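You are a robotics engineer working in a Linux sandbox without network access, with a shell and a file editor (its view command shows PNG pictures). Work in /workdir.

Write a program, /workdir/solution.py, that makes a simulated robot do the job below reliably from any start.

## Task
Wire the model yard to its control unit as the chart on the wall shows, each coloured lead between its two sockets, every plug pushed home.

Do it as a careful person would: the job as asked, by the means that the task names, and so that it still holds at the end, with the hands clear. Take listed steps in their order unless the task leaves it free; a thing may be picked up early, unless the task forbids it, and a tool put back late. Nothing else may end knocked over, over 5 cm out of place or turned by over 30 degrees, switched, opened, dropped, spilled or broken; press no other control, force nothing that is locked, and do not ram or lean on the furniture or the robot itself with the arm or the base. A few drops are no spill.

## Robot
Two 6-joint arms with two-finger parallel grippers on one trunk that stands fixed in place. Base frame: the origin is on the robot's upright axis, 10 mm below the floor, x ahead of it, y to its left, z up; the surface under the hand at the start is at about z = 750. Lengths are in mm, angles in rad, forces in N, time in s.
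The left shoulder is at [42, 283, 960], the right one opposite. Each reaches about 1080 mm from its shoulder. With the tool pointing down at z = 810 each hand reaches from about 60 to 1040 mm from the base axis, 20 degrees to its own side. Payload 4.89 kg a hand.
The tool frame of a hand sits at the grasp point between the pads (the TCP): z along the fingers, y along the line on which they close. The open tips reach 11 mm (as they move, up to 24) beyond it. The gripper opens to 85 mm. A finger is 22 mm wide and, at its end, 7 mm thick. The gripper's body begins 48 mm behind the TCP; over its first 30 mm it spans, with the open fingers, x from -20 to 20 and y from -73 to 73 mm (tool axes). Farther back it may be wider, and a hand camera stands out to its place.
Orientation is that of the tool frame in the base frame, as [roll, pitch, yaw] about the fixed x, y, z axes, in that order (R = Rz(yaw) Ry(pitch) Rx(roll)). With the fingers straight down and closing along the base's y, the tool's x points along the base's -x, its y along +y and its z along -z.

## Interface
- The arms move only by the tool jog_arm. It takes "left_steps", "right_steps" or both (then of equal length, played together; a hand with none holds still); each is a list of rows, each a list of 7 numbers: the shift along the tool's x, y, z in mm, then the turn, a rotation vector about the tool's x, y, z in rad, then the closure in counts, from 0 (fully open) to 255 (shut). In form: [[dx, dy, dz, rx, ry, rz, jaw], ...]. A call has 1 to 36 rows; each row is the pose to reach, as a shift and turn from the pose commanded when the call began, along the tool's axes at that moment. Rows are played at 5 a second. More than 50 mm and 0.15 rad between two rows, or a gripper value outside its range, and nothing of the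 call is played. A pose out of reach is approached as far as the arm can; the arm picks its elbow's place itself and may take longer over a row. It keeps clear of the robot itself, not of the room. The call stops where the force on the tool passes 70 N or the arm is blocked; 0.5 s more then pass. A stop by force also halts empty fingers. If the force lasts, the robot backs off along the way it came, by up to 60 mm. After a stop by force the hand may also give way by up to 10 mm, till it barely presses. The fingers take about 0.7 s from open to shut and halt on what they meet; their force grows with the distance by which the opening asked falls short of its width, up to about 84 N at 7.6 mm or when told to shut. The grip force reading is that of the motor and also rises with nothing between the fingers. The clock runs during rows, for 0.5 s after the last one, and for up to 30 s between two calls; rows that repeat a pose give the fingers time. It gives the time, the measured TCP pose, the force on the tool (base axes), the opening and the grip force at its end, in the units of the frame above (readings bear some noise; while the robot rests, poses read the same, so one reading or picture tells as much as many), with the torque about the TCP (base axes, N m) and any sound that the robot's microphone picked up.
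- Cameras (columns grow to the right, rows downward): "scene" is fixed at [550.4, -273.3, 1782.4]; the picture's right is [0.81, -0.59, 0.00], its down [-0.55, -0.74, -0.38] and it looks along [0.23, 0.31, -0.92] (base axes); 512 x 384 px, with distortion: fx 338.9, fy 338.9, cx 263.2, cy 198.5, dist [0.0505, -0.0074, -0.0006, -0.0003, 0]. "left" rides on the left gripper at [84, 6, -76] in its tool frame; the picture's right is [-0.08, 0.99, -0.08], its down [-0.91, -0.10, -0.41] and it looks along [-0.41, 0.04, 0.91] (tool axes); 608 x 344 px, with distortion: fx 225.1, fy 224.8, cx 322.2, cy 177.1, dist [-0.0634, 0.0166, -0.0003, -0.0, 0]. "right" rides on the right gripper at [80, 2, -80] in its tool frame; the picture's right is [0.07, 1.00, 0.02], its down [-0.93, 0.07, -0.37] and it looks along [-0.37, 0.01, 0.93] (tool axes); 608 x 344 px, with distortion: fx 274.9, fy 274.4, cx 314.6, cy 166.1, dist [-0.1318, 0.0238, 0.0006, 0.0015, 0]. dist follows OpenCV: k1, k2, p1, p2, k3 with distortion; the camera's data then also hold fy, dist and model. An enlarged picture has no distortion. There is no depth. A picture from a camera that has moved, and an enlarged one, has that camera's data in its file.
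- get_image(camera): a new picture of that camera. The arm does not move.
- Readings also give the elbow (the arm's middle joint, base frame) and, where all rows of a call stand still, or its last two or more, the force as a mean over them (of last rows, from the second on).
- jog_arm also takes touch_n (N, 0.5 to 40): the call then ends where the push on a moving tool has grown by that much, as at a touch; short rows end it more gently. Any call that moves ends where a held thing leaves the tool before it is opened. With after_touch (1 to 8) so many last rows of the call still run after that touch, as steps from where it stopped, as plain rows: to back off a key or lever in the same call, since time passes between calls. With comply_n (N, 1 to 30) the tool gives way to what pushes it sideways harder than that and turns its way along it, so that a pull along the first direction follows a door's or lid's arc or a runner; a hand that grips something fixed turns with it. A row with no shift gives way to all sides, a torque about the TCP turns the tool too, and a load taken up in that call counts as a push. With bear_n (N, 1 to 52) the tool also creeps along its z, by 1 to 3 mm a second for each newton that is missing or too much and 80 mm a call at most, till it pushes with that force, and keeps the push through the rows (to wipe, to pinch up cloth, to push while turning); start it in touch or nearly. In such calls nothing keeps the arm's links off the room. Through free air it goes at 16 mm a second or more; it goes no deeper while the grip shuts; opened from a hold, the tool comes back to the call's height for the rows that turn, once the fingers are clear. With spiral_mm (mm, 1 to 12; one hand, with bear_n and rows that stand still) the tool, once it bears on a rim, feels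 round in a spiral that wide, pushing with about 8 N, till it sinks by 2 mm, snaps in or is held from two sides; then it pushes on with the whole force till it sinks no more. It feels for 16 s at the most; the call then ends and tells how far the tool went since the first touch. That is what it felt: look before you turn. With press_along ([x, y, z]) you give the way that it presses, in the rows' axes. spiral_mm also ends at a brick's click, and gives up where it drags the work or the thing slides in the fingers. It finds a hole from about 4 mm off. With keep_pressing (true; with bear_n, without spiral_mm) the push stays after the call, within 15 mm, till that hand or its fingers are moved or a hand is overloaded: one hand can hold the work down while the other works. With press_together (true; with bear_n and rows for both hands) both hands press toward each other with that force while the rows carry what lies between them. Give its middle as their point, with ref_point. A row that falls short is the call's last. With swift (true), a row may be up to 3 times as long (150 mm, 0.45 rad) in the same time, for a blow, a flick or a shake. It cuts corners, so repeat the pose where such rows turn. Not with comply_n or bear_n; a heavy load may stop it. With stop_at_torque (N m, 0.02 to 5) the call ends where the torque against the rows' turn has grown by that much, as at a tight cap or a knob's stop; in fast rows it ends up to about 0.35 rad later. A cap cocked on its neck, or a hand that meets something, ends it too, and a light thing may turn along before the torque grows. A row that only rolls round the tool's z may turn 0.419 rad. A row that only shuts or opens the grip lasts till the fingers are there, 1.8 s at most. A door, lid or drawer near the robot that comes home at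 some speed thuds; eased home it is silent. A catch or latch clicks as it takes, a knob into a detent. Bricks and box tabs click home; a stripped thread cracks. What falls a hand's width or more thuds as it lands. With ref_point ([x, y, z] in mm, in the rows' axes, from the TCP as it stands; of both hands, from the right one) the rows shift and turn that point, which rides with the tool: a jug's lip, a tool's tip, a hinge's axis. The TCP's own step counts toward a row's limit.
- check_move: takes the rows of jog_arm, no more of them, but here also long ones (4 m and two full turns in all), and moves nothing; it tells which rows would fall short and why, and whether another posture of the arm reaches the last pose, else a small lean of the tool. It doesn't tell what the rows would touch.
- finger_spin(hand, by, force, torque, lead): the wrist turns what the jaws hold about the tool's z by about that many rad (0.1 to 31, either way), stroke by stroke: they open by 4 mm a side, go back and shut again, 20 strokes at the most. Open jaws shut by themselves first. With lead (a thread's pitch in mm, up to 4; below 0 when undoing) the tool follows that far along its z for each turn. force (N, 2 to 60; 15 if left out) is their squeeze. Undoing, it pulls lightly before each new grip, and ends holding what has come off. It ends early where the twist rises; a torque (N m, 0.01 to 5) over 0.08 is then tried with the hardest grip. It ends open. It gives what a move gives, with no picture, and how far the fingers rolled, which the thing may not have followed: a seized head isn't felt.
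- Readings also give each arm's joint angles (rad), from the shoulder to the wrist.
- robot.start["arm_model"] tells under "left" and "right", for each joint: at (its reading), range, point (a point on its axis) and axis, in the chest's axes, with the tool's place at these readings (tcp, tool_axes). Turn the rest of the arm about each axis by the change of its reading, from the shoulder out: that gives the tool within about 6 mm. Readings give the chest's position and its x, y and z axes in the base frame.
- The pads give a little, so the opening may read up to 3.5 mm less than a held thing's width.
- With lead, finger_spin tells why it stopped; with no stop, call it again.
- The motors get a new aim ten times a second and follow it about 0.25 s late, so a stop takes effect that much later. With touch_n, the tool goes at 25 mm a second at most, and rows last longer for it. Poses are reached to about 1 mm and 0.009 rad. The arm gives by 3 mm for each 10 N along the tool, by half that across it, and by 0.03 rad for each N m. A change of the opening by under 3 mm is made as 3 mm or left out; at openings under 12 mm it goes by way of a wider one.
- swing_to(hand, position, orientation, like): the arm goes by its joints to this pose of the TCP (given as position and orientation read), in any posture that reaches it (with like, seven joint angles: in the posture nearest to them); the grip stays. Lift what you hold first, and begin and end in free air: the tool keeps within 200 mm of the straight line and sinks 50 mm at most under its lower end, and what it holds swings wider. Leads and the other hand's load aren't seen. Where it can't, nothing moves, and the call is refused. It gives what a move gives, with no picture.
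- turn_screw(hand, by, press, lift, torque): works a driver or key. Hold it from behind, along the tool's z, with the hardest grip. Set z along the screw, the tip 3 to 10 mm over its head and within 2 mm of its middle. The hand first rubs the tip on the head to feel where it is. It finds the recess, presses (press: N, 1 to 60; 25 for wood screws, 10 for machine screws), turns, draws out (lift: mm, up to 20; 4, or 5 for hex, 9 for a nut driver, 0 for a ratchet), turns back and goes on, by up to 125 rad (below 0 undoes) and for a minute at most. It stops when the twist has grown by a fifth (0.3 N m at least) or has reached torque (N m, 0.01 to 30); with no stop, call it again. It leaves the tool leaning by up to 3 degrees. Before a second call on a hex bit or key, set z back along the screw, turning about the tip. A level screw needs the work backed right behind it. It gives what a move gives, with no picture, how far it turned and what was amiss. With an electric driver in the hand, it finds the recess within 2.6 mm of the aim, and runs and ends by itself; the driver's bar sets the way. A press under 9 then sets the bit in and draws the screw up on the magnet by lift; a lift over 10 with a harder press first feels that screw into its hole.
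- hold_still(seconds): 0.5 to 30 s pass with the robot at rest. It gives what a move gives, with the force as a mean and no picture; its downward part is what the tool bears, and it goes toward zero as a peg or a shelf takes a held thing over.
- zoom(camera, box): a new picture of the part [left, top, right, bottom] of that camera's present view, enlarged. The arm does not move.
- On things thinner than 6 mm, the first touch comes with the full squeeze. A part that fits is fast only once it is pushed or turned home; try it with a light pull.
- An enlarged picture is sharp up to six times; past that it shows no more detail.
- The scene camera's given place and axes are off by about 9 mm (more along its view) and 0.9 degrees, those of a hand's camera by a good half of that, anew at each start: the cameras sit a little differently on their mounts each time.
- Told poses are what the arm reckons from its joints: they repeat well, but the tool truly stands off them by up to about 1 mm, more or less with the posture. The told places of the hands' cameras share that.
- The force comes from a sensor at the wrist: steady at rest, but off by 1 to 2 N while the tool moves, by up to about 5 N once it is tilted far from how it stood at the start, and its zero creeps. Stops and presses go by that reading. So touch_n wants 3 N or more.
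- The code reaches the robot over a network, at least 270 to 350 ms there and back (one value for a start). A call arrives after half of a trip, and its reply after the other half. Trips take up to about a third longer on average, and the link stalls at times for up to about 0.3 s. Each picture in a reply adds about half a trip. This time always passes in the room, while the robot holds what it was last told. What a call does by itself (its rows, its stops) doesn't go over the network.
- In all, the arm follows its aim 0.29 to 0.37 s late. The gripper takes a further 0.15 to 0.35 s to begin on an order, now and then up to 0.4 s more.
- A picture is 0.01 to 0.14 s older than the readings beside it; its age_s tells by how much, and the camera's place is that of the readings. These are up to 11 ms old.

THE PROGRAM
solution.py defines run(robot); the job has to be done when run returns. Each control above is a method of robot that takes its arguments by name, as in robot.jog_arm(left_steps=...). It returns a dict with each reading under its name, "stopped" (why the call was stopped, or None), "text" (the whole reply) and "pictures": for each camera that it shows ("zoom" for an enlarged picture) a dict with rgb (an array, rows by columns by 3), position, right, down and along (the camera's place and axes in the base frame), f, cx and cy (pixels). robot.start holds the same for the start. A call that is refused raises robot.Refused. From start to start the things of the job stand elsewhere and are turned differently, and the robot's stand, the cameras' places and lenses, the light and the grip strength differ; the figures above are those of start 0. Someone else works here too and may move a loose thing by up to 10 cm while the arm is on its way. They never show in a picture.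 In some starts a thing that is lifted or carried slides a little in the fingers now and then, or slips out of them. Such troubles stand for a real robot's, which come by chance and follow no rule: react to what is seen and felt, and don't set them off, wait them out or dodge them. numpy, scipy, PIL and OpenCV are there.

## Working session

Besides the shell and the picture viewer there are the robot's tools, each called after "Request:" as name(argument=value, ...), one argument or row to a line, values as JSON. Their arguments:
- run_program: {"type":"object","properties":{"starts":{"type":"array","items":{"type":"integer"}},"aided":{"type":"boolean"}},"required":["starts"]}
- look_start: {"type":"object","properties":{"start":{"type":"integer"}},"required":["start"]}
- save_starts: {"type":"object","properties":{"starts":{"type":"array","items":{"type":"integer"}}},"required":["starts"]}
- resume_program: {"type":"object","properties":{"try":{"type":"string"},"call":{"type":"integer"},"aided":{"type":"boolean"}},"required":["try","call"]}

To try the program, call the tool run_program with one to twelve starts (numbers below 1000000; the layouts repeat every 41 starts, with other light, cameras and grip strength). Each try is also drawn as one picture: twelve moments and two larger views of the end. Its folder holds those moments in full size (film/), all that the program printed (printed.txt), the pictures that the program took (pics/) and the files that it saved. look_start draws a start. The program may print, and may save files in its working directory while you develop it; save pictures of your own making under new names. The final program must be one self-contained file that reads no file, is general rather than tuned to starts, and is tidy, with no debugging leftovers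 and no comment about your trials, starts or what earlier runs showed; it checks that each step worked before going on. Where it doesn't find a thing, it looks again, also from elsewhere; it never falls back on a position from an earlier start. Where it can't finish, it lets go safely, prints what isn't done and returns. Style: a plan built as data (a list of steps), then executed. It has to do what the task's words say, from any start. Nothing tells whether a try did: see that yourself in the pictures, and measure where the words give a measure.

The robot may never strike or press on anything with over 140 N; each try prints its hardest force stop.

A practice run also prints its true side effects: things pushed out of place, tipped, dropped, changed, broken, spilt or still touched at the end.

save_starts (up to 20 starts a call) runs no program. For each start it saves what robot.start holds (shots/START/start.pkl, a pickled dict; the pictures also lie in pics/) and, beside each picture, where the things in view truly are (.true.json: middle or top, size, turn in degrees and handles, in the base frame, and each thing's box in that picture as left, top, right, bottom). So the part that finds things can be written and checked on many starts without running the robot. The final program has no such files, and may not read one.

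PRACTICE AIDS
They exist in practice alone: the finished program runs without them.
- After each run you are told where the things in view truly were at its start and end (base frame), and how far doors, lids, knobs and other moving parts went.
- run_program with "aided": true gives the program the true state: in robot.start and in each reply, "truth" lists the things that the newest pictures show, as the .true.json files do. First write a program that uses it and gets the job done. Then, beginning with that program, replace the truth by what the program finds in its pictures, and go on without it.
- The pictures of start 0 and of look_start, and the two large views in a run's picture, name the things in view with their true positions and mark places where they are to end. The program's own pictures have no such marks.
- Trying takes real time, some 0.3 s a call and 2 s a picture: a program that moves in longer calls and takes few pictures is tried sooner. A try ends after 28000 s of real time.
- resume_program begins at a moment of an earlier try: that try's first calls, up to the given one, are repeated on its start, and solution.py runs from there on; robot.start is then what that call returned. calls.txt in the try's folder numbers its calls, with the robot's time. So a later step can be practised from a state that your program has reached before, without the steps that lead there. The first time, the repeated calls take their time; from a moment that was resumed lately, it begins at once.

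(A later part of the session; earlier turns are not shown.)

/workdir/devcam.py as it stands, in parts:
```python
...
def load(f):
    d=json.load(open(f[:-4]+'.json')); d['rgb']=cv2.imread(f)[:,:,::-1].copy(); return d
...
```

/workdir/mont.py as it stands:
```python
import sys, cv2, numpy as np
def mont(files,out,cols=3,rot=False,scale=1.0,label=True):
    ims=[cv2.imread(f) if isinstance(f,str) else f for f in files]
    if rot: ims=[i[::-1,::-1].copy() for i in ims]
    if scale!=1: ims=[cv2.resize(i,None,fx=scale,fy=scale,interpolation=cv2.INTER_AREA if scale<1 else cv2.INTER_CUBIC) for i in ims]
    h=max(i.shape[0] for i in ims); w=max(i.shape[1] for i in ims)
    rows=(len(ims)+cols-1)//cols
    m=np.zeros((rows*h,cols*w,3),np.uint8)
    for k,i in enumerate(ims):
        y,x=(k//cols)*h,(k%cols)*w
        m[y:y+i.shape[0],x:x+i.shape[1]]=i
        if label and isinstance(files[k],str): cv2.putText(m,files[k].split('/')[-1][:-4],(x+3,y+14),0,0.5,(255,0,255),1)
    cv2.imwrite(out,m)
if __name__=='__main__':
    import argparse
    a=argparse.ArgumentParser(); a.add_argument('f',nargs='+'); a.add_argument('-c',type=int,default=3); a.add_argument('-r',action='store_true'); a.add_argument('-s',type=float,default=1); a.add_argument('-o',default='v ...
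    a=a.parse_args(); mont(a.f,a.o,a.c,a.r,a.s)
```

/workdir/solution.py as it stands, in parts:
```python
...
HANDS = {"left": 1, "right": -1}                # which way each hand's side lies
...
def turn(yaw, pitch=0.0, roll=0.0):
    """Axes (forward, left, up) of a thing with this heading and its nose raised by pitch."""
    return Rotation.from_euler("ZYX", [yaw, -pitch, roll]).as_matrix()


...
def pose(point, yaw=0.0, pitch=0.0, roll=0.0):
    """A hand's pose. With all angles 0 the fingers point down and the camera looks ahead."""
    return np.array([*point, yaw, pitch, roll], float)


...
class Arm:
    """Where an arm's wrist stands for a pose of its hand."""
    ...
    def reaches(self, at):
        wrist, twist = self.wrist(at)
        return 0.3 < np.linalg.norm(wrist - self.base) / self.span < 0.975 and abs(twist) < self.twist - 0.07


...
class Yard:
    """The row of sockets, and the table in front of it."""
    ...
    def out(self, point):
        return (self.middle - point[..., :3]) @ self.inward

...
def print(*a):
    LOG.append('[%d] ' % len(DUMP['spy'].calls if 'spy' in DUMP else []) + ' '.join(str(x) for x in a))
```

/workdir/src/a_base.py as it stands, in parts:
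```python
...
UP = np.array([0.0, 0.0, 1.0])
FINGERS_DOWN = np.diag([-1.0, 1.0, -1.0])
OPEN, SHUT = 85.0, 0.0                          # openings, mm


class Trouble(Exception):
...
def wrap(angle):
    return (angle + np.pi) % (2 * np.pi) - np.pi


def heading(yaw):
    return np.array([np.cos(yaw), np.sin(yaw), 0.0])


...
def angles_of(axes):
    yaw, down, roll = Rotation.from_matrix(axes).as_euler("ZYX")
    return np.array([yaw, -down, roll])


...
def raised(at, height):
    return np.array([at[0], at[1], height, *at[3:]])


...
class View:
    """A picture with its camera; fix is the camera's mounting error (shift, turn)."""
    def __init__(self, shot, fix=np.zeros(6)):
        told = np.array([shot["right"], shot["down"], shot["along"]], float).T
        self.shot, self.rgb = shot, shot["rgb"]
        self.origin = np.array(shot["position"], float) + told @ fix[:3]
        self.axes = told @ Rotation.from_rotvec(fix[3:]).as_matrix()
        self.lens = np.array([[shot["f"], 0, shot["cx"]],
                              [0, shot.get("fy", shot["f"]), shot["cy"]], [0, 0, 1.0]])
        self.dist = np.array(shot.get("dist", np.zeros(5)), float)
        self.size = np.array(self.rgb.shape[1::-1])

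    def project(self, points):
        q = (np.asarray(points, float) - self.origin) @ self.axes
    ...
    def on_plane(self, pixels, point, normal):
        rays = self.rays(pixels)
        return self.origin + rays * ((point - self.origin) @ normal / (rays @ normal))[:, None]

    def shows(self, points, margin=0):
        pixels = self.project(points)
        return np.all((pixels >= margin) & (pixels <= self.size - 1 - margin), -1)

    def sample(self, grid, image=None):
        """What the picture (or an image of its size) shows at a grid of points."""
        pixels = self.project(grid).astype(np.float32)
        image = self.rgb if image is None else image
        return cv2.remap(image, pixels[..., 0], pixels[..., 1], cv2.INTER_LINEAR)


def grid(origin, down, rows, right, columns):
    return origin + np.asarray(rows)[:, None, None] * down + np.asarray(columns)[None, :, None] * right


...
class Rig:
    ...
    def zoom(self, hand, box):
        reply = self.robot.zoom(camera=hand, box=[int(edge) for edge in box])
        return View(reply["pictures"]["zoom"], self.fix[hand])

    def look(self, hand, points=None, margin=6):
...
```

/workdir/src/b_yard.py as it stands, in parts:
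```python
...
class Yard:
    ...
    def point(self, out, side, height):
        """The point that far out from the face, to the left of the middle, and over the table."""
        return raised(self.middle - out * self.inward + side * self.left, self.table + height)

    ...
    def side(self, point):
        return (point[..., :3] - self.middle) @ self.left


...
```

```bash
cd /workdir; grep -h skip runs/007_start*/log.txt | wc -l; grep -h "stopped\|Trace" runs/007_start*/log.txt | head; grep -ho "wrist side -[0-9]*" runs/007_start*/log.txt | sort -k3 -n | head -2; cp solution.py S7.py; python3 -c "
import S7 as S, pickle, numpy as np
from mont import mont
np.set_printoptions(precision=1,suppress=True,linewidth=200)
ims=[]
for s in range(12):
    d=pickle.load(open(f'runs/007_start{s}/dump.pkl','rb')); y=S.Yard(d['sockets'])
    t=[t for t in d['start']['truth'] if 'plug' in t['name']][0]
    arms={h:S.Arm(d['start']['arm_model'][h],np.array(d['start']['chest position']),k) for h,k in S.HANDS.items()}
    need=[min(p for p in list(np.arange(0,0.8,0.05))+[9] if p==9 or any(a.reaches(S.pose(k-15*y.inward+S.turn(y.yaw,p)@[0,0,19],y.yaw,p)) for a in arms.values())) for k in y.sockets]
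    print(s,'pitch %.2f'%y.pitch,'size',t['size'][2],'true',t['foot_top_z'],t['centre'][2],'tab %.1f'%y.table,'z',y.sockets[[0,5,6,11],2],'touch',np.array(list(d['touch'].values()))-24.8,'out sd %.2f'%y.out(y.sockets).std(),'need',(np.array(need)*100).round().astype(int), 'wall %.0f'%(d['calls'][-1]['wall']-d['calls'][0]['wall']), int(d['calls'][0]['wall'])%10000)
    if s in (0,3,5,8): ims+=[d['tiles'][0][1]['rgb'][:,:,::-1],d['tiles'][1][1]['rgb'][:,:,::-1],d['chart'][1]['rgb'][:,:,::-1]]
ims+=[d['labels'][0][2]['rgb'][:,:,::-1],d['labels'][1][2]['rgb'][:,:,::-1],d['tiles'][3][1]['rgb'][:,:,::-1]]
mont(ims,'view/m.png',3,rot=True)
"
```

```text
0
wrist side -400
wrist side -399
0 pitch 49.93 size 47.0 true [750.0, 762.0] 756.0 tab 750.1 z [795.1 795.1 795.2 795.2] touch [748.6 749.9] out sd 0.12 need [0 0 0 0 0 0 0 0 0 0 0 0] wall 84 8126
1 pitch 47.74 size 45.0 true [747.0, 758.0] 752.0 tab 747.2 z [790.4 790.2 790.2 790. ] touch [746.  746.6] out sd 1.94 need [0 0 0 0 0 0 0 0 0 0 0 0] wall 78 8108
2 pitch 48.68 size 46.0 true [746.0, 757.0] 752.0 tab 746.1 z [789.8 789.9 789.9 790. ] touch [745.  744.6] out sd 1.10 need [10 10 15  0  0  0  0  0  0  0  0  0] wall 87 8143
3 pitch 49.72 size 47.0 true [737.0, 749.0] 743.0 tab 737.2 z [782.2 782.2 782.1 781.9] touch [736.  736.8] out sd 0.27 need [0 0 0 0 0 0 0 0 0 0 0 0] wall 89 8147
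4 pitch 47.58 size 45.0 true [737.0, 749.0] 743.0 tab 737.2 z [779.5 779.5 779.4 779.9] touch [736.2 736.4] out sd 1.71 need [25 25 20  0  0  0  0  0  0  0  0  0] wall 84 8107
5 pitch 46.96 size 45.0 true [746.0, 758.0] 752.0 tab 747.2 z [789.4 789.6 789.7 789.5] touch [745.6 746. ] out sd 2.77 need [0 0 0 0 0 0 0 0 0 0 0 0] wall 85 8128
6 pitch 47.82 size 45.0 true [737.0, 748.0] 743.0 tab 737.6 z [781.1 780.6 780.4 780.6] touch [736.1 736.5] out sd 2.00 need [0 0 0 0 0 0 0 0 0 0 0 0] wall 84 8148
7 pitch 48.76 size 46.0 true [735.0, 747.0] 741.0 tab 735.6 z [779.4 779.5 779.5 780.1] touch [734.9 734.2] out sd 1.03 need [0 0 0 0 0 0 0 0 0 0 0 0] wall 84 8130
8 pitch 47.31 size 45.0 true [741.0, 752.0] 746.0 tab 741.0 z [784.  783.7 783.7 783.1] touch [739.8 740.3] out sd 2.43 need [0 0 0 0 0 0 0 0 0 0 0 0] wall 84 8111
9 pitch 47.12 size 45.0 true [748.0, 760.0] 754.0 tab 749.4 z [792.5 791.7 791.7 791.3] touch [747.8 747.6] out sd 2.52 need [ 5 10 10  0  0  0  0  0  0  0  0  0] wall 90 8147
10 pitch 46.36 size 44.0 true [735.0, 746.0] 740.0 tab 734.8 z [776.5 776.6 776.6 776.8] touch [733.9 734. ] out sd 3.08 need [0 0 5 0 0 0 0 0 0 0 0 0] wall 83 8107
11 pitch 49.65 size 47.0 true [732.0, 744.0] 738.0 tab 732.1 z [776.9 776.9 776.9 776.8] touch [731.4 731.1] out sd 0.26 need [0 0 0 0 0 0 0 0 0 0 0 0] wall 86 8123
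```

View /workdir/view/m.png

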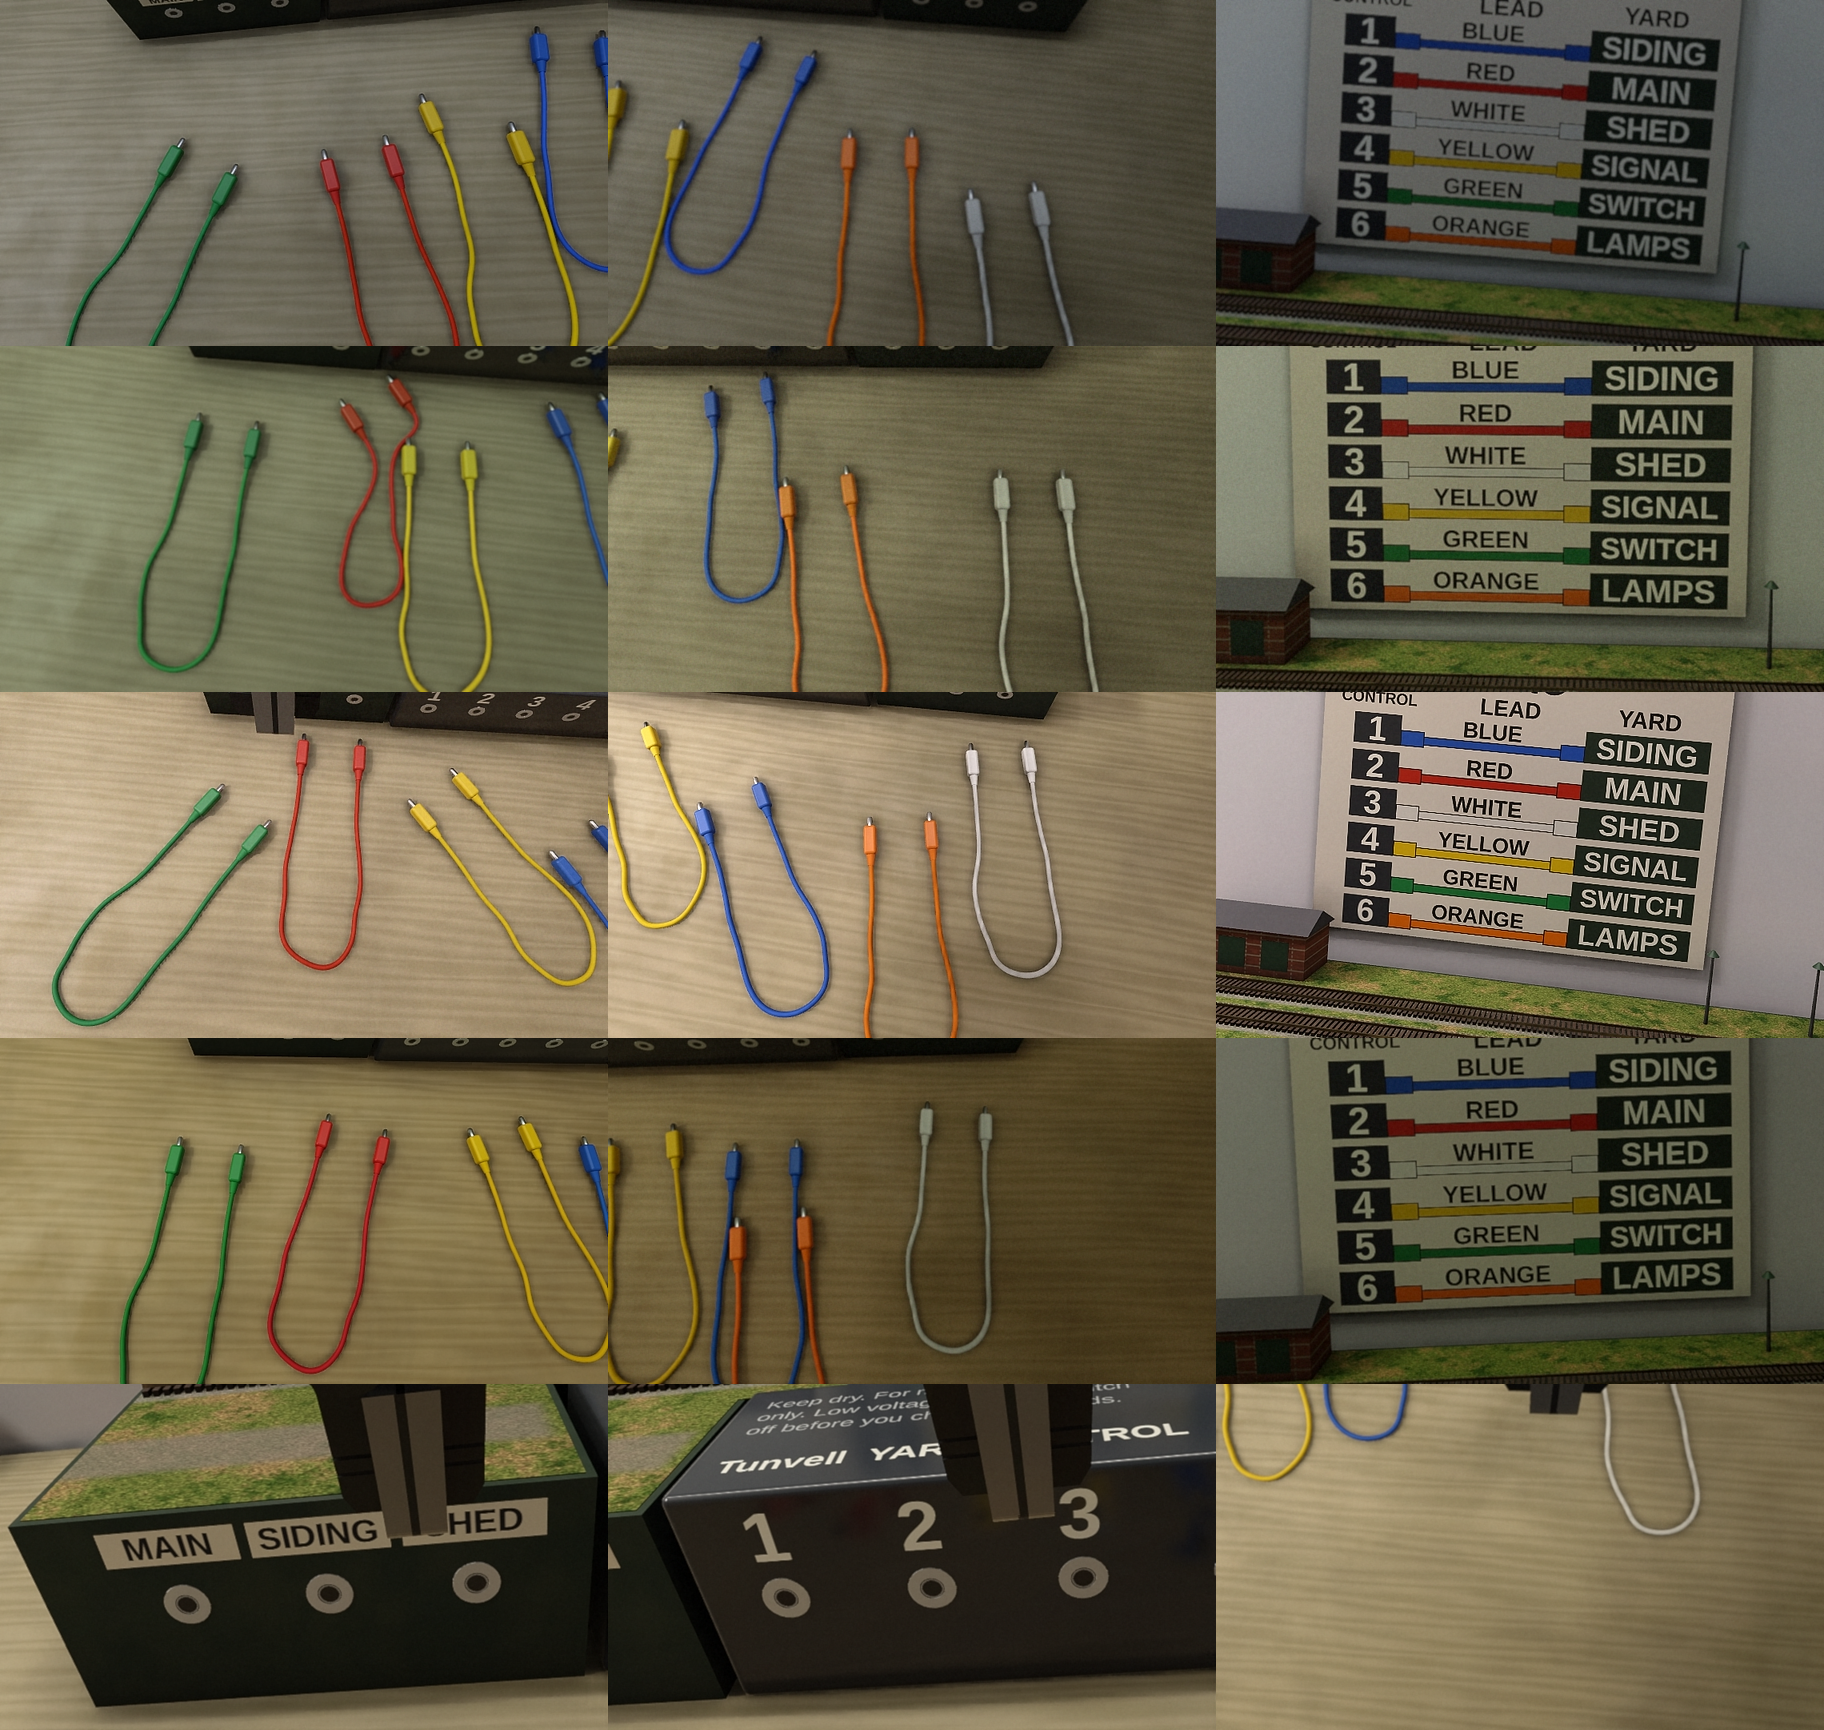

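```bash
cd /workdir; python3 -c "import matplotlib; print(matplotlib.__version__)"; cat > t_col.py <<'EOF'
import S7 as S, pickle, numpy as np, cv2
np.set_printoptions(precision=2,suppress=True,linewidth=200)
from mont import mont
ims=[]
for s in range(12):
    d=pickle.load(open(f'runs/007_start{s}/dump.pkl','rb')); y=S.Yard(d['sockets'])
    for h,shot in d['tiles'][:2]:
        v=S.View(shot,d['fix'][h])
        G=S.grid(y.point(0,0,4),-y.inward,np.arange(12,250,0.7),-y.left,np.arange(-450,450,0.7))
        ok=v.shows(G,2); rgb=cv2.GaussianBlur(v.rgb.astype(np.float32),(0,0),0.8); px=v.sample(G,rgb)[ok]
        c=px/np.linalg.norm(px,axis=1)[:,None]
        a=(c[:,0]-c[:,1])/np.sqrt(2); b=(c[:,0]+c[:,1]-2*c[:,2])/np.sqrt(6)
        im=np.zeros((330,330,3),np.uint8)
        im[np.clip((150-b*220).astype(int),0,329),np.clip((150+a*220).astype(int),0,329)]=np.clip(px[:,::-1]*1.5,0,255)
        cv2.drawMarker(im,(150,150),(255,0,255),0,8)
        ims.append(im)
mont(ims,'view/m.png',6)
EOF
python3 t_col.py
```

```text
Traceback (most recent call last):
  File "<string>", line 1, in <module>
    import matplotlib; print(matplotlib.__version__)
    ^^^^^^^^^^^^^^^^^
ModuleNotFoundError: No module named 'matplotlib'
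```

View /workdir/view/m.png

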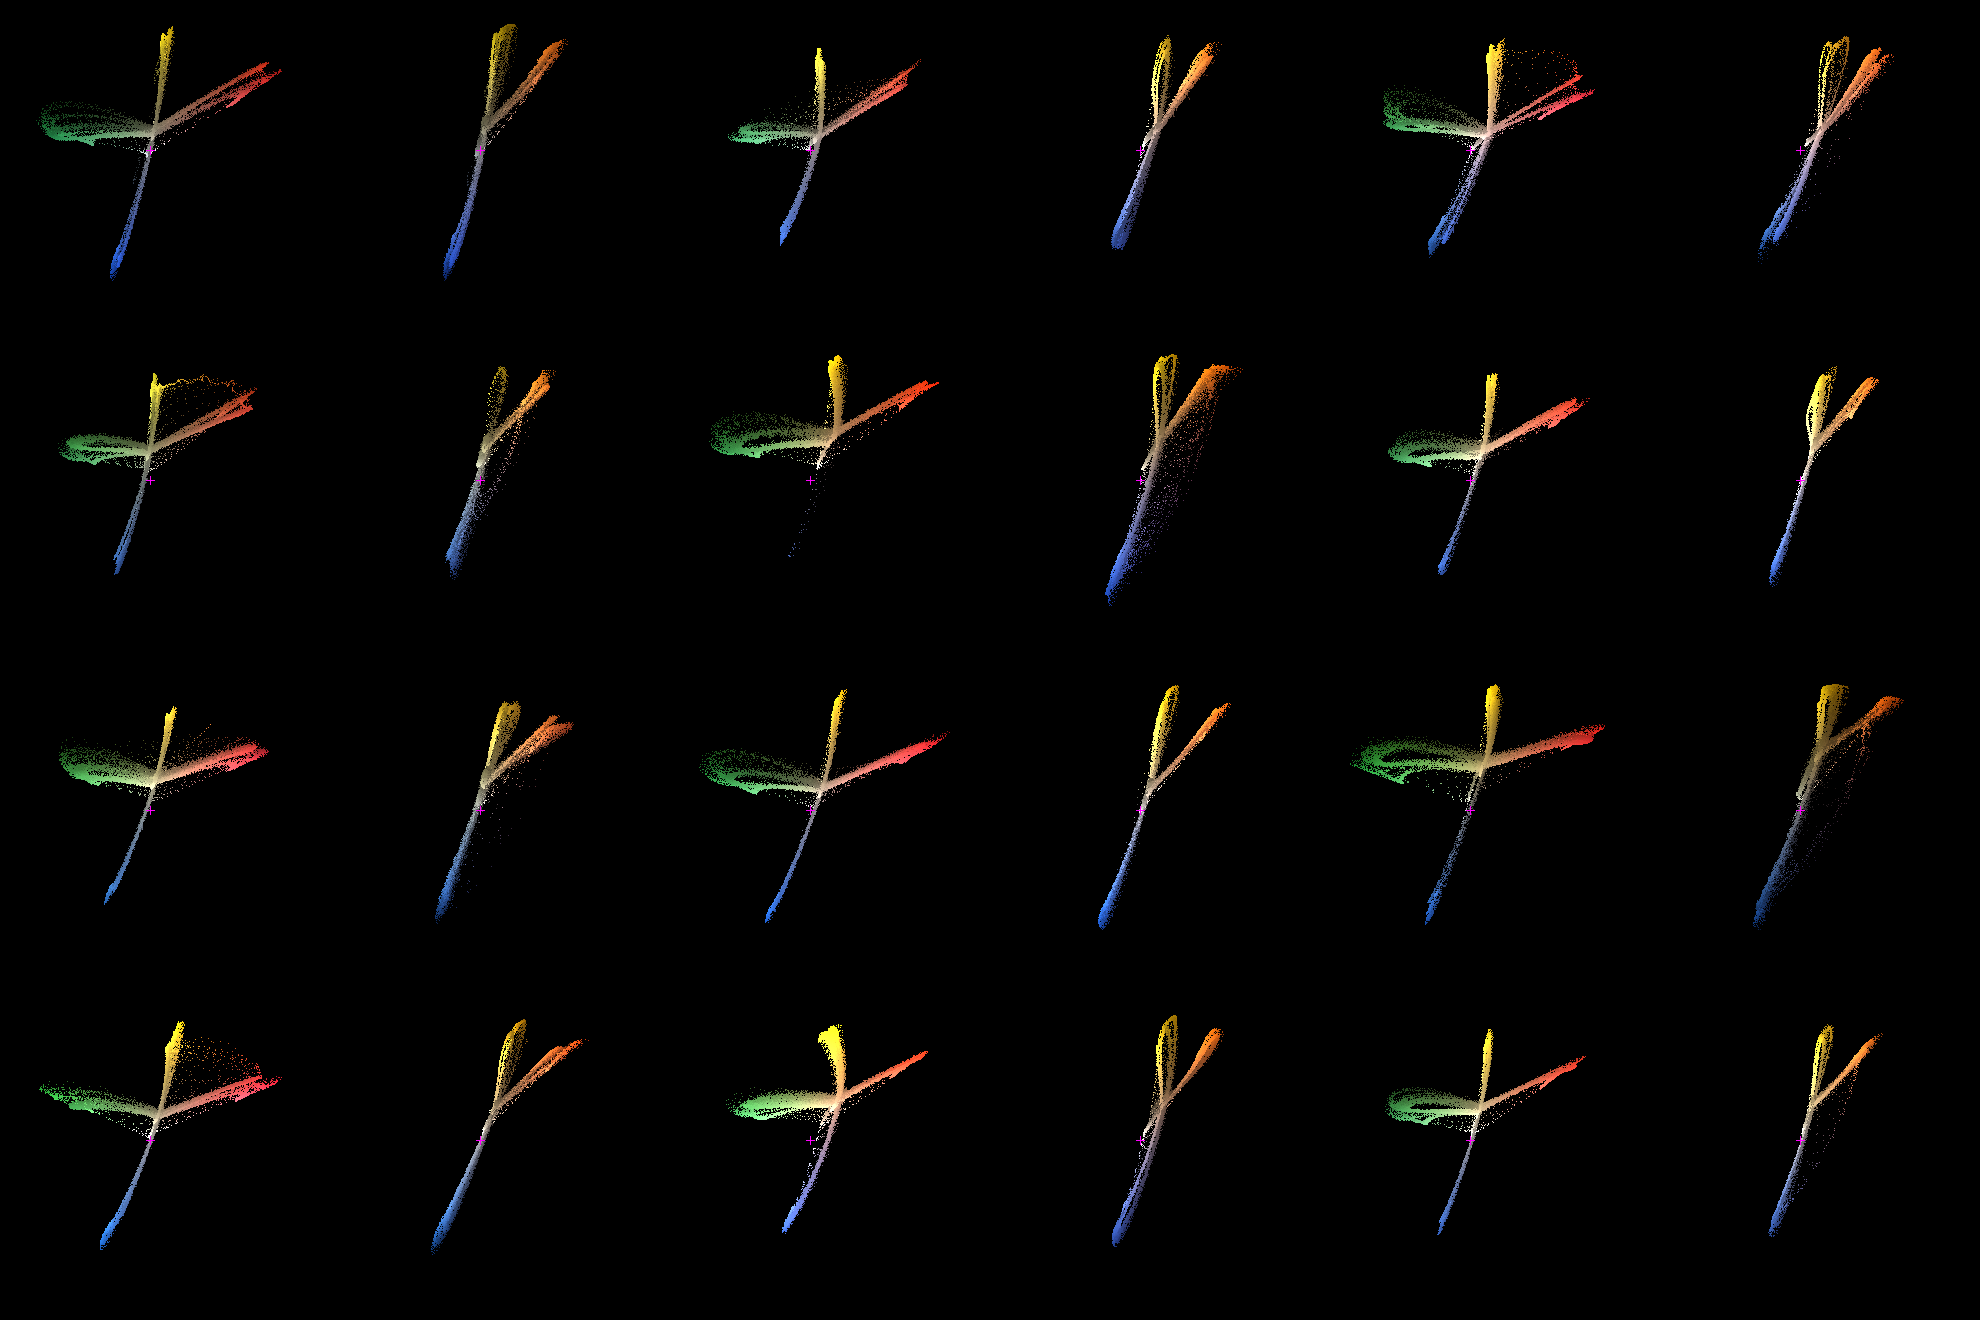

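```bash
cd /workdir; cat > src/d_leads.py <<'EOF'


# ---------------------------------------------------------------- colours

COLOURS = ("red", "orange", "yellow", "green", "blue", "white")
HUES = np.radians([24, 46, 83, 175, 252])       # of the first five, seen from the table's tint
UNSEEN, TABLE = -2, -1                          # labels beside the colours' numbers


def tint(rgb):
    """Colour without brightness, as a complex number."""
    r, g, b = np.moveaxis(rgb / (np.linalg.norm(rgb, axis=-1, keepdims=True) + 1e-3), -1, 0)
    return (r - g) / np.sqrt(2) + 1j * (r + g - 2 * b) / np.sqrt(6)


def blur(image, sigma, weight=None):
    """Gaussian mean, of the weighted pixels alone if a weight is given."""
    if np.iscomplexobj(image):
        return blur(image.real, sigma, weight) + 1j * blur(image.imag, sigma, weight)
    if weight is not None:
        mean = (image * weight).sum() / (weight.sum() + 1e-6)
        return (blur(image * weight, sigma) + 1e-3 * mean) / (blur(weight, sigma) + 1e-3)
    return cv2.GaussianBlur(image.astype(np.float32), (0, 0), sigma)


class Tabletop:
    """How the pixels of a view of the table differ from the bare table."""

    def __init__(self, view, yard):
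        self.view, rgb = view, blur(view.rgb, 0.7)
        pixels = np.indices(view.size).T
        ground = view.on_plane(pixels, yard.point(0, 0, 0), UP).reshape(*pixels.shape[:2], 3)
        self.seen = (yard.out(ground) > 5) & (yard.out(ground) < 560) & (np.abs(yard.side(ground)) < 580)
        self.seen &= (rgb.max(2) > 22) & ~view.hidden
        distances = np.linalg.norm(ground - view.origin, axis=2)
        self.per_mm = view.lens[0, 0] / np.median(distances[self.seen] if self.seen.any() else distances)
        tints = tint(rgb)
        sample = tints[self.seen] if self.seen.any() else tints
        self.shift = tints - complex(np.median(sample.real), np.median(sample.imag))
        light = np.log(rgb + 4)
        bare = self.seen & ndimage.binary_erosion(np.abs(blur(self.shift, 1.0)) < 0.06, iterations=2, border_value=1)
        for _ in range(2):
            self.gain = light - np.dstack([blur(light[..., k], 9 * self.per_mm, bare) for k in range(3)])
            bare &= ~ndimage.binary_dilation(self.gain[..., 2] > 0.2, iterations=2)
        self.pale = blur(self.gain[..., 2] - self.gain[..., 0], 1.0)


class Palette:
    """The leads' colours as one camera sees them."""

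    def __init__(self, tabletops):
        shifts = np.concatenate([top.shift[top.seen & (np.abs(top.shift) > 0.18)
                                           & (np.abs(top.shift) > 0.85 * ndimage.maximum_filter(np.abs(top.shift), 5))]
                                 for top in tabletops])
        self.hues, self.depths = HUES.copy(), np.full(len(HUES), 0.35)
        for _ in range(8):
            nearest = self.nearest(shifts)
            for k, hue in enumerate(HUES):
                own = shifts[nearest == k]
                if len(own) > 60:
                    self.hues[k] = hue + np.median(np.angle(own * np.exp(-1j * hue)))
                    self.depths[k] = np.median(np.abs(own))

    def nearest(self, shifts):
        return np.cos(np.angle(shifts)[..., None] - self.hues).argmax(-1)

    def label(self, top):
        """Each pixel's colour number, TABLE or UNSEEN."""
        depth = np.abs(top.shift)
        nearest = self.nearest(top.shift)
        strong = depth > 0.45 * self.depths[nearest]
        warm = strong & (nearest < 2)
        core = self.nearest(blur(top.shift, 1.2 * top.per_mm, warm * depth ** 4 * 100))
        labels = np.where(strong, np.where(warm, core, nearest), TABLE)
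        white = (top.pale > 0.04) & (top.gain[..., 2] + top.pale > 0.36) & (top.gain[..., 1] > -0.25)
        labels[white & ~ndimage.binary_dilation(strong, iterations=2)] = COLOURS.index("white")
        for k in range(len(COLOURS)):
            own = (labels == k) & top.seen
            width = max(2, int(round(1.6 * top.per_mm)))
            parts, _ = ndimage.label(ndimage.binary_opening(own, np.ones((width, width))), np.ones((3, 3)))
            labels[own & ((parts == 0) | (np.bincount(parts.ravel())[parts] < 45 * top.per_mm ** 2))] = TABLE
        labels[~top.seen] = UNSEEN
        return labels


# ---------------------------------------------------------------- plugs and cords

BODY, GIRTH, PIN, SLEEVE, CORD = 26.0, 12.0, 9.5, 12.0, 4.0     # a lead's measures at scale 1


@dataclass
class Plug:
    middle: np.ndarray                          # of its body
    yaw: float
    pitch: float = 0.0
    roll: float = 0.0
    match: float = 0.0

    def outlines(self, view, scale, grow=0.0):
        """The convex outlines of the body and of the sleeve in a view."""
        signs = np.indices((2, 2, 2)).reshape(3, -1).T * 2 - 1
        half = np.array([BODY, GIRTH, GIRTH]) / 2 + grow
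        body = np.vstack([signs * (half - inset) for inset in (*(1.2 - 1.2 * np.eye(3)), 0.8)])
        rim = np.array([[0, np.cos(a), np.sin(a)] for a in np.arange(12) * np.pi / 6])
        sleeve = np.vstack([rim * (4.3 + grow) - [BODY / 2, 0, 0], rim * (2.9 + grow) - [BODY / 2 + SLEEVE, 0, 0]])
        axes = turn(self.yaw, self.pitch, self.roll)
        return [cv2.convexHull(view.project(self.middle + scale * part @ axes.T).astype(np.float32))[:, 0]
                for part in (body, sleeve)]


def spot_plugs(own, unsure, scale):
    """Plugs in a map of one colour (1 mm cells, rows away from the yard): [(row, column, turn, match)]."""
    along, across = (a.ravel() for a in np.meshgrid(np.arange(-34, 22, 2.0), np.arange(-12, 13, 2.0)))
    half = np.select([np.abs(along) < BODY / 2, along > 0, along > -BODY / 2 - SLEEVE], [GIRTH / 2, -9, 3.6], 2.0)
    inside = np.abs(across) < half - 0.5
    outside = (np.abs(across) > half + 3) & (np.abs(np.abs(along) - BODY / 2 - 1) > 2)
    weight = inside / inside.sum() - 1.3 * outside / outside.sum()
    yaws = np.arange(48) * np.pi / 24
    offsets = -scale * (along + 1j * across) * np.exp(1j * yaws)[:, None]
    image, dense = blur(own + 0.45 * unsure, 0.7), blur(own, 4.0)
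    found = []
    for row, column in 2 * np.argwhere(dense[::2, ::2] > 0.55)[:600]:
        match = ndimage.map_coordinates(image, [row + offsets.real, column + offsets.imag], order=1) @ weight
        found.append((row, column, wrap(yaws[match.argmax()]), match.max()))
    return found


class Layout:
    """Where the leads lie on the table: the cords' points and the loose plugs, by colour."""

    def __init__(self, yard, labelled, seated):
        cells = grid(yard.point(0, 0, 4), -yard.inward, np.arange(540), -yard.left, np.arange(-560, 560))
        self.cells, self.free = cells, np.zeros(cells.shape[:2], bool)
        masks, found = np.zeros((len(COLOURS), *self.free.shape), bool), [[] for _ in COLOURS]
        for view, labels in labelled:
            labels = labels.astype(np.int16)
            for plug in seated:
                cv2.fillConvexPoly(labels, plug.outlines(view, yard.scale, 1.5)[0].astype(np.int32), UNSEEN)
            flat = view.labels_at(cells, labels)
            self.free |= flat == TABLE
            for k in range(len(COLOURS)):
                own = flat == k
                masks[k] |= own
                if own.any():
                    found[k] += spot_plugs(own, ~own & (flat != TABLE), yard.scale)
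        self.cords = {colour: cells[::2, ::2][mask[::2, ::2]] for colour, mask in zip(COLOURS, masks)}
        self.plugs = {colour: [] for colour in COLOURS}
        for plugs, spots in zip(self.plugs.values(), found):
            for row, column, yaw, match in sorted(spots, key=lambda spot: -spot[3]):
                middle = raised(cells[row, column], yard.table + yard.scale * GIRTH / 2)
                apart = all(np.any(np.abs((middle - plug.middle) @ turn(plug.yaw))[:2] > [24, 10]) for plug in plugs)
                if match > 0.3 and apart:
                    plugs.append(Plug(middle, yard.yaw + yaw, match=match))
EOF
python3 - <<'EOF'
s=open('/workdir/src/a_base.py').read()
s=s.replace('''        self.size = np.array(self.rgb.shape[1::-1])
''','''        self.size = np.array(self.rgb.shape[1::-1])
        self.hidden = np.zeros(self.rgb.shape[:2], bool)
''')
s=s.replace('''    def sample(self, grid, image=None):
        """What the picture (or an image of its size) shows at a grid of points."""
        pixels = self.project(grid).astype(np.float32)
        image = self.rgb if image is None else image
        return cv2.remap(image, pixels[..., 0], pixels[..., 1], cv2.INTER_LINEAR)
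''','''    def sample(self, cells):
        """What the picture shows at a grid of points."""
        pixels = self.project(cells).astype(np.float32)
        return cv2.remap(self.rgb, pixels[..., 0], pixels[..., 1], cv2.INTER_LINEAR).astype(np.float32)

    def labels_at(self, points, labels):
        pixels = np.clip(np.rint(self.project(points)), -1, self.size).astype(int) + 1
        return np.pad(labels, 1, constant_values=UNSEEN)[pixels[..., 1], pixels[..., 0]]

    def hide_fingers(self, at, opening):
        """Marks what the fingers of a hand at this pose cover."""
        mask = np.zeros(self.hidden.shape, np.uint8)
        for sections in (((-25, 12, 13), (15, 14, 26)), ((10, 14, 26), (45, 20, 75))):
            corners = [[a * deep, b * (wide + opening / 2), high] for high, deep, wide in sections
                       for a in (-1, 1) for b in (-1, 1)]
            pixels = self.project(at[:3] + corners @ turn(*at[3:]).T)
            cv2.fillConvexPoly(mask, cv2.convexHull(pixels.astype(np.int32)), 1)
        self.hidden = mask > 0
        return self
''')
s=s.replace('''        return View(reply["pictures"]["zoom"], self.fix[hand])
''','''        return View(reply["pictures"]["zoom"], self.fix[hand]).hide_fingers(self.at(hand), self.width(hand))
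''')
s=s.replace('''OPEN, SHUT = 85.0, 0.0                          # openings, mm
''','''OPEN, SHUT = 85.0, 0.0                          # openings, mm
UNSEEN, TABLE = -2, -1                          # labels of pixels that show no lead
''')
open('/workdir/src/a_base.py','w').write(s)
s=open('/workdir/src/d_leads.py').read()
s=s.replace("UNSEEN, TABLE = -2, -1                          # labels beside the colours' numbers\n","")
open('/workdir/src/d_leads.py','w').write(s)
EOF
cat > dev.py <<'EOF'
import pickle, numpy as np, cv2, os, sys, time, types
from mont import mont
np.set_printoptions(precision=2,suppress=True,linewidth=220)
S=types.ModuleType('S'); sys.modules['S']=S
_src=''.join(open('/workdir/src/'+f).read() for f in sorted(os.listdir('/workdir/src')) if f[0] in 'abcdefgh' and f.endswith('.py'))
open('/workdir/_lib.py','w').write(_src)
exec(compile(_src,'/workdir/_lib.py','exec'),S.__dict__)
PAL=np.array([[60,60,60],[0,0,0],[0,0,255],[0,140,255],[0,255,255],[0,200,0],[255,80,0],[255,255,255]],np.uint8)
def paint(l): return PAL[l+2]
def load(name): return pickle.load(open(f'/workdir/runs/{name}/dump.pkl','rb'))
def at(state,h):
    from scipy.spatial.transform import Rotation
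    return S.pose(state[h+'_position'],*S.angles_of(Rotation.from_euler('xyz',state[h+'_orientation']).as_matrix()@S.FINGERS_DOWN))
def view_of(d,k):
    "k: call number (1-based) or a shot"
    if not isinstance(k,int): k=[i+1 for i,c in enumerate(d['calls']) if any(p is k for p in c['reply'].get('pictures',{}).values())][0]
    c=d['calls'][k-1]; h=c['kw']['camera']; shot=list(c['reply']['pictures'].values())[0]
    if isinstance(shot['rgb'],bytes): shot=dict(shot,rgb=cv2.imdecode(np.frombuffer(shot['rgb'],np.uint8),1))
    v=S.View(shot,d['fix'][h]).hide_fingers(at(c['state'],h),c['state'][h+'_grip_width']); v.hand=h; v.truth=c['reply'].get('truth'); return v
EOF
cat > t_lay.py <<'EOF'
from dev import *
ims=[]
for s in range(12):
    d=load(f'007_start{s}'); y=S.Yard(d['sockets']); t0=time.time()
    tops=[S.Tabletop(view_of(d,shot),y) for h,shot in d['tiles']]
    pal={h:S.Palette([t for t in tops if t.view.hand==h]+[S.Tabletop(view_of(d,d['wall'][h]),y)]) for h in S.HANDS}
    lab=[(t.view,pal[t.view.hand].label(t)) for t in tops]; t1=time.time()
    L=S.Layout(y,lab,[])
    print(s,[np.degrees(p.hues).round() for p in pal.values()],'%.1f %.1f'%(t1-t0,time.time()-t1), ' | '.join(' '.join('%.2f'%p.match for p in L.plugs[c]) for c in S.COLOURS))
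    for t in d['start']['truth']:
        if 'plug' in t['name']:
            ps=L.plugs[t['name'].split()[0]]; p=min(ps,key=lambda p:np.linalg.norm(p.middle-t['centre']))
            e=np.linalg.norm(p.middle-1.2*S.heading(p.yaw)-t['centre']); a=np.degrees(S.wrap(p.yaw-np.radians(t['yaw']+90)))
            if e>3.5 or abs(a)>8: print('    ',t['name'],e,a)
    ims+=[paint(lab[1][1])]
    if s in(0,5,10): ims+=[paint(lab[0][1])]
mont(ims,'view/m.png',4,rot=True,scale=0.75)
EOF
python3 t_lay.py
```

```text
0 [array([ 31.,  51.,  84., 181., 255.]), array([ 28.,  49.,  82., 175., 257.])] 0.9 1.1 0.99 0.99 0.61 | 0.99 0.99 0.66 0.66 0.64 0.62 0.55 | 0.99 0.97 0.66 0.65 0.64 0.63 0.61 0.57 | 0.99 0.97 | 0.99 0.99 0.64 0.61 0.57 0.53 | 0.96 0.95 0.64 0.63 0.62
1 [array([ 31.,  53.,  87., 177., 249.]), array([ 31.,  55.,  83., 170., 249.])] 0.8 0.9 1.00 0.94 0.57 | 1.00 0.99 0.62 0.59 | 0.99 0.94 0.71 0.70 0.70 0.68 0.68 0.67 0.66 0.65 0.56 | 0.98 0.72 0.62 | 0.98 0.98 0.59 | 0.97 0.96
2 [array([ 32.,  50.,  87., 175., 244.]), array([ 35.,  56.,  84., 175., 247.])] 0.8 0.9 0.99 0.99 0.62 | 0.97 0.90 | 0.99 0.98 0.66 0.59 0.42 | 0.98 0.98 | 0.97 0.97 0.62 0.34 0.33 | 0.96 0.95 0.74 0.61
     blue plug 4.330218509007236 3.7734721946689107
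3 [array([ 24.,  44.,  81., 176., 253.]), array([ 24.,  44.,  73., 175., 252.])] 0.8 1.1 0.99 0.93 0.60 0.54 | 0.99 0.89 0.65 0.64 0.61 | 0.99 0.93 0.73 0.71 0.71 0.69 0.69 0.68 0.67 0.63 0.62 0.61 0.61 0.60 0.54 | 0.98 0.98 0.63 | 0.99 0.98 0.63 | 0.97 0.96 0.61 0.61
4 [array([ 30.,  50.,  92., 188., 252.]), array([ 31.,  53.,  90., 175., 253.])] 0.8 1.1 1.00 0.99 | 0.99 0.97 0.66 0.64 0.62 0.57 | 0.99 0.95 0.73 0.72 0.71 0.70 0.69 0.69 0.67 0.66 0.66 0.65 0.63 | 0.98 0.96 | 0.75 0.71 0.62 0.54 0.42 | 0.99 0.97 0.62
     blue plug 5.121596010807817 177.46385933132905
     blue plug 2.4020280313972706 -174.53614066867098
5 [array([ 27.,  51.,  85., 185., 251.]), array([ 29.,  50.,  83., 163., 252.])] 0.9 0.9 0.98 0.76 | 0.99 0.98 0.61 | 0.99 0.99 0.71 0.70 0.68 0.68 0.65 0.65 0.62 0.59 | 0.97 0.97 | 0.98 0.91 0.45 | 0.99 0.98
     red plug 8.655632582318525 -4.866815572944997
6 [array([ 18.,  44.,  78., 174., 250.]), array([ 33.,  43.,  75., 175., 251.])] 1.0 1.1 0.99 0.99 0.88 0.87 | 0.67 0.66 0.61 0.57 | 0.99 0.98 0.72 0.71 0.70 0.68 0.68 0.67 0.67 0.63 0.62 0.59 0.38 | 0.98 0.98 | 0.99 0.99 0.57 0.56 | 0.96 0.95
     orange plug 94.67924347557882 -5.255771128927218
     orange plug 111.66470472660697 -6.255771128927207
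7 [array([ 23.,  47.,  81., 174., 248.]), array([ 30.,  49.,  81., 175., 250.])] 0.9 1.0 0.99 0.98 0.64 0.64 | 0.99 0.99 0.61 | 0.99 0.97 0.68 0.68 0.68 0.67 0.65 0.65 0.60 0.57 | 0.98 0.95 | 0.99 0.98 0.60 | 0.98 0.95 0.58
8 [array([ 14.,  46.,  82., 179., 250.]), array([ 33.,  37.,  81., 167., 247.])] 0.8 1.3 0.99 0.99 0.66 0.65 0.64 0.57 0.54 |  | 0.98 0.90 0.76 0.75 0.74 0.73 0.72 0.71 0.70 0.69 0.67 0.62 0.49 0.49 0.45 0.40 | 0.98 0.97 | 0.99 0.98 0.95 0.94 0.72 0.70 0.67 0.65 0.64 0.64 0.64 0.63 0.61 0.60 0.59 0.54 0.53 0.48 0.44 | 
     blue plug 4.271731069755571 -1.1988272237096769
     blue plug 4.409185927528988 -1.1988272237096769Traceback (most recent call last):
  File "/workdir/t_lay.py", line 12, in <module>
    ps=L.plugs[t['name'].split()[0]]; p=min(ps,key=lambda p:np.linalg.norm(p.middle-t['centre']))
                                        ~~~^^^^^^^^^^^^^^^^^^^^^^^^^^^^^^^^^^^^^^^^^^^^^^^^^^^^^^
ValueError: min() iterable argument is empty
```

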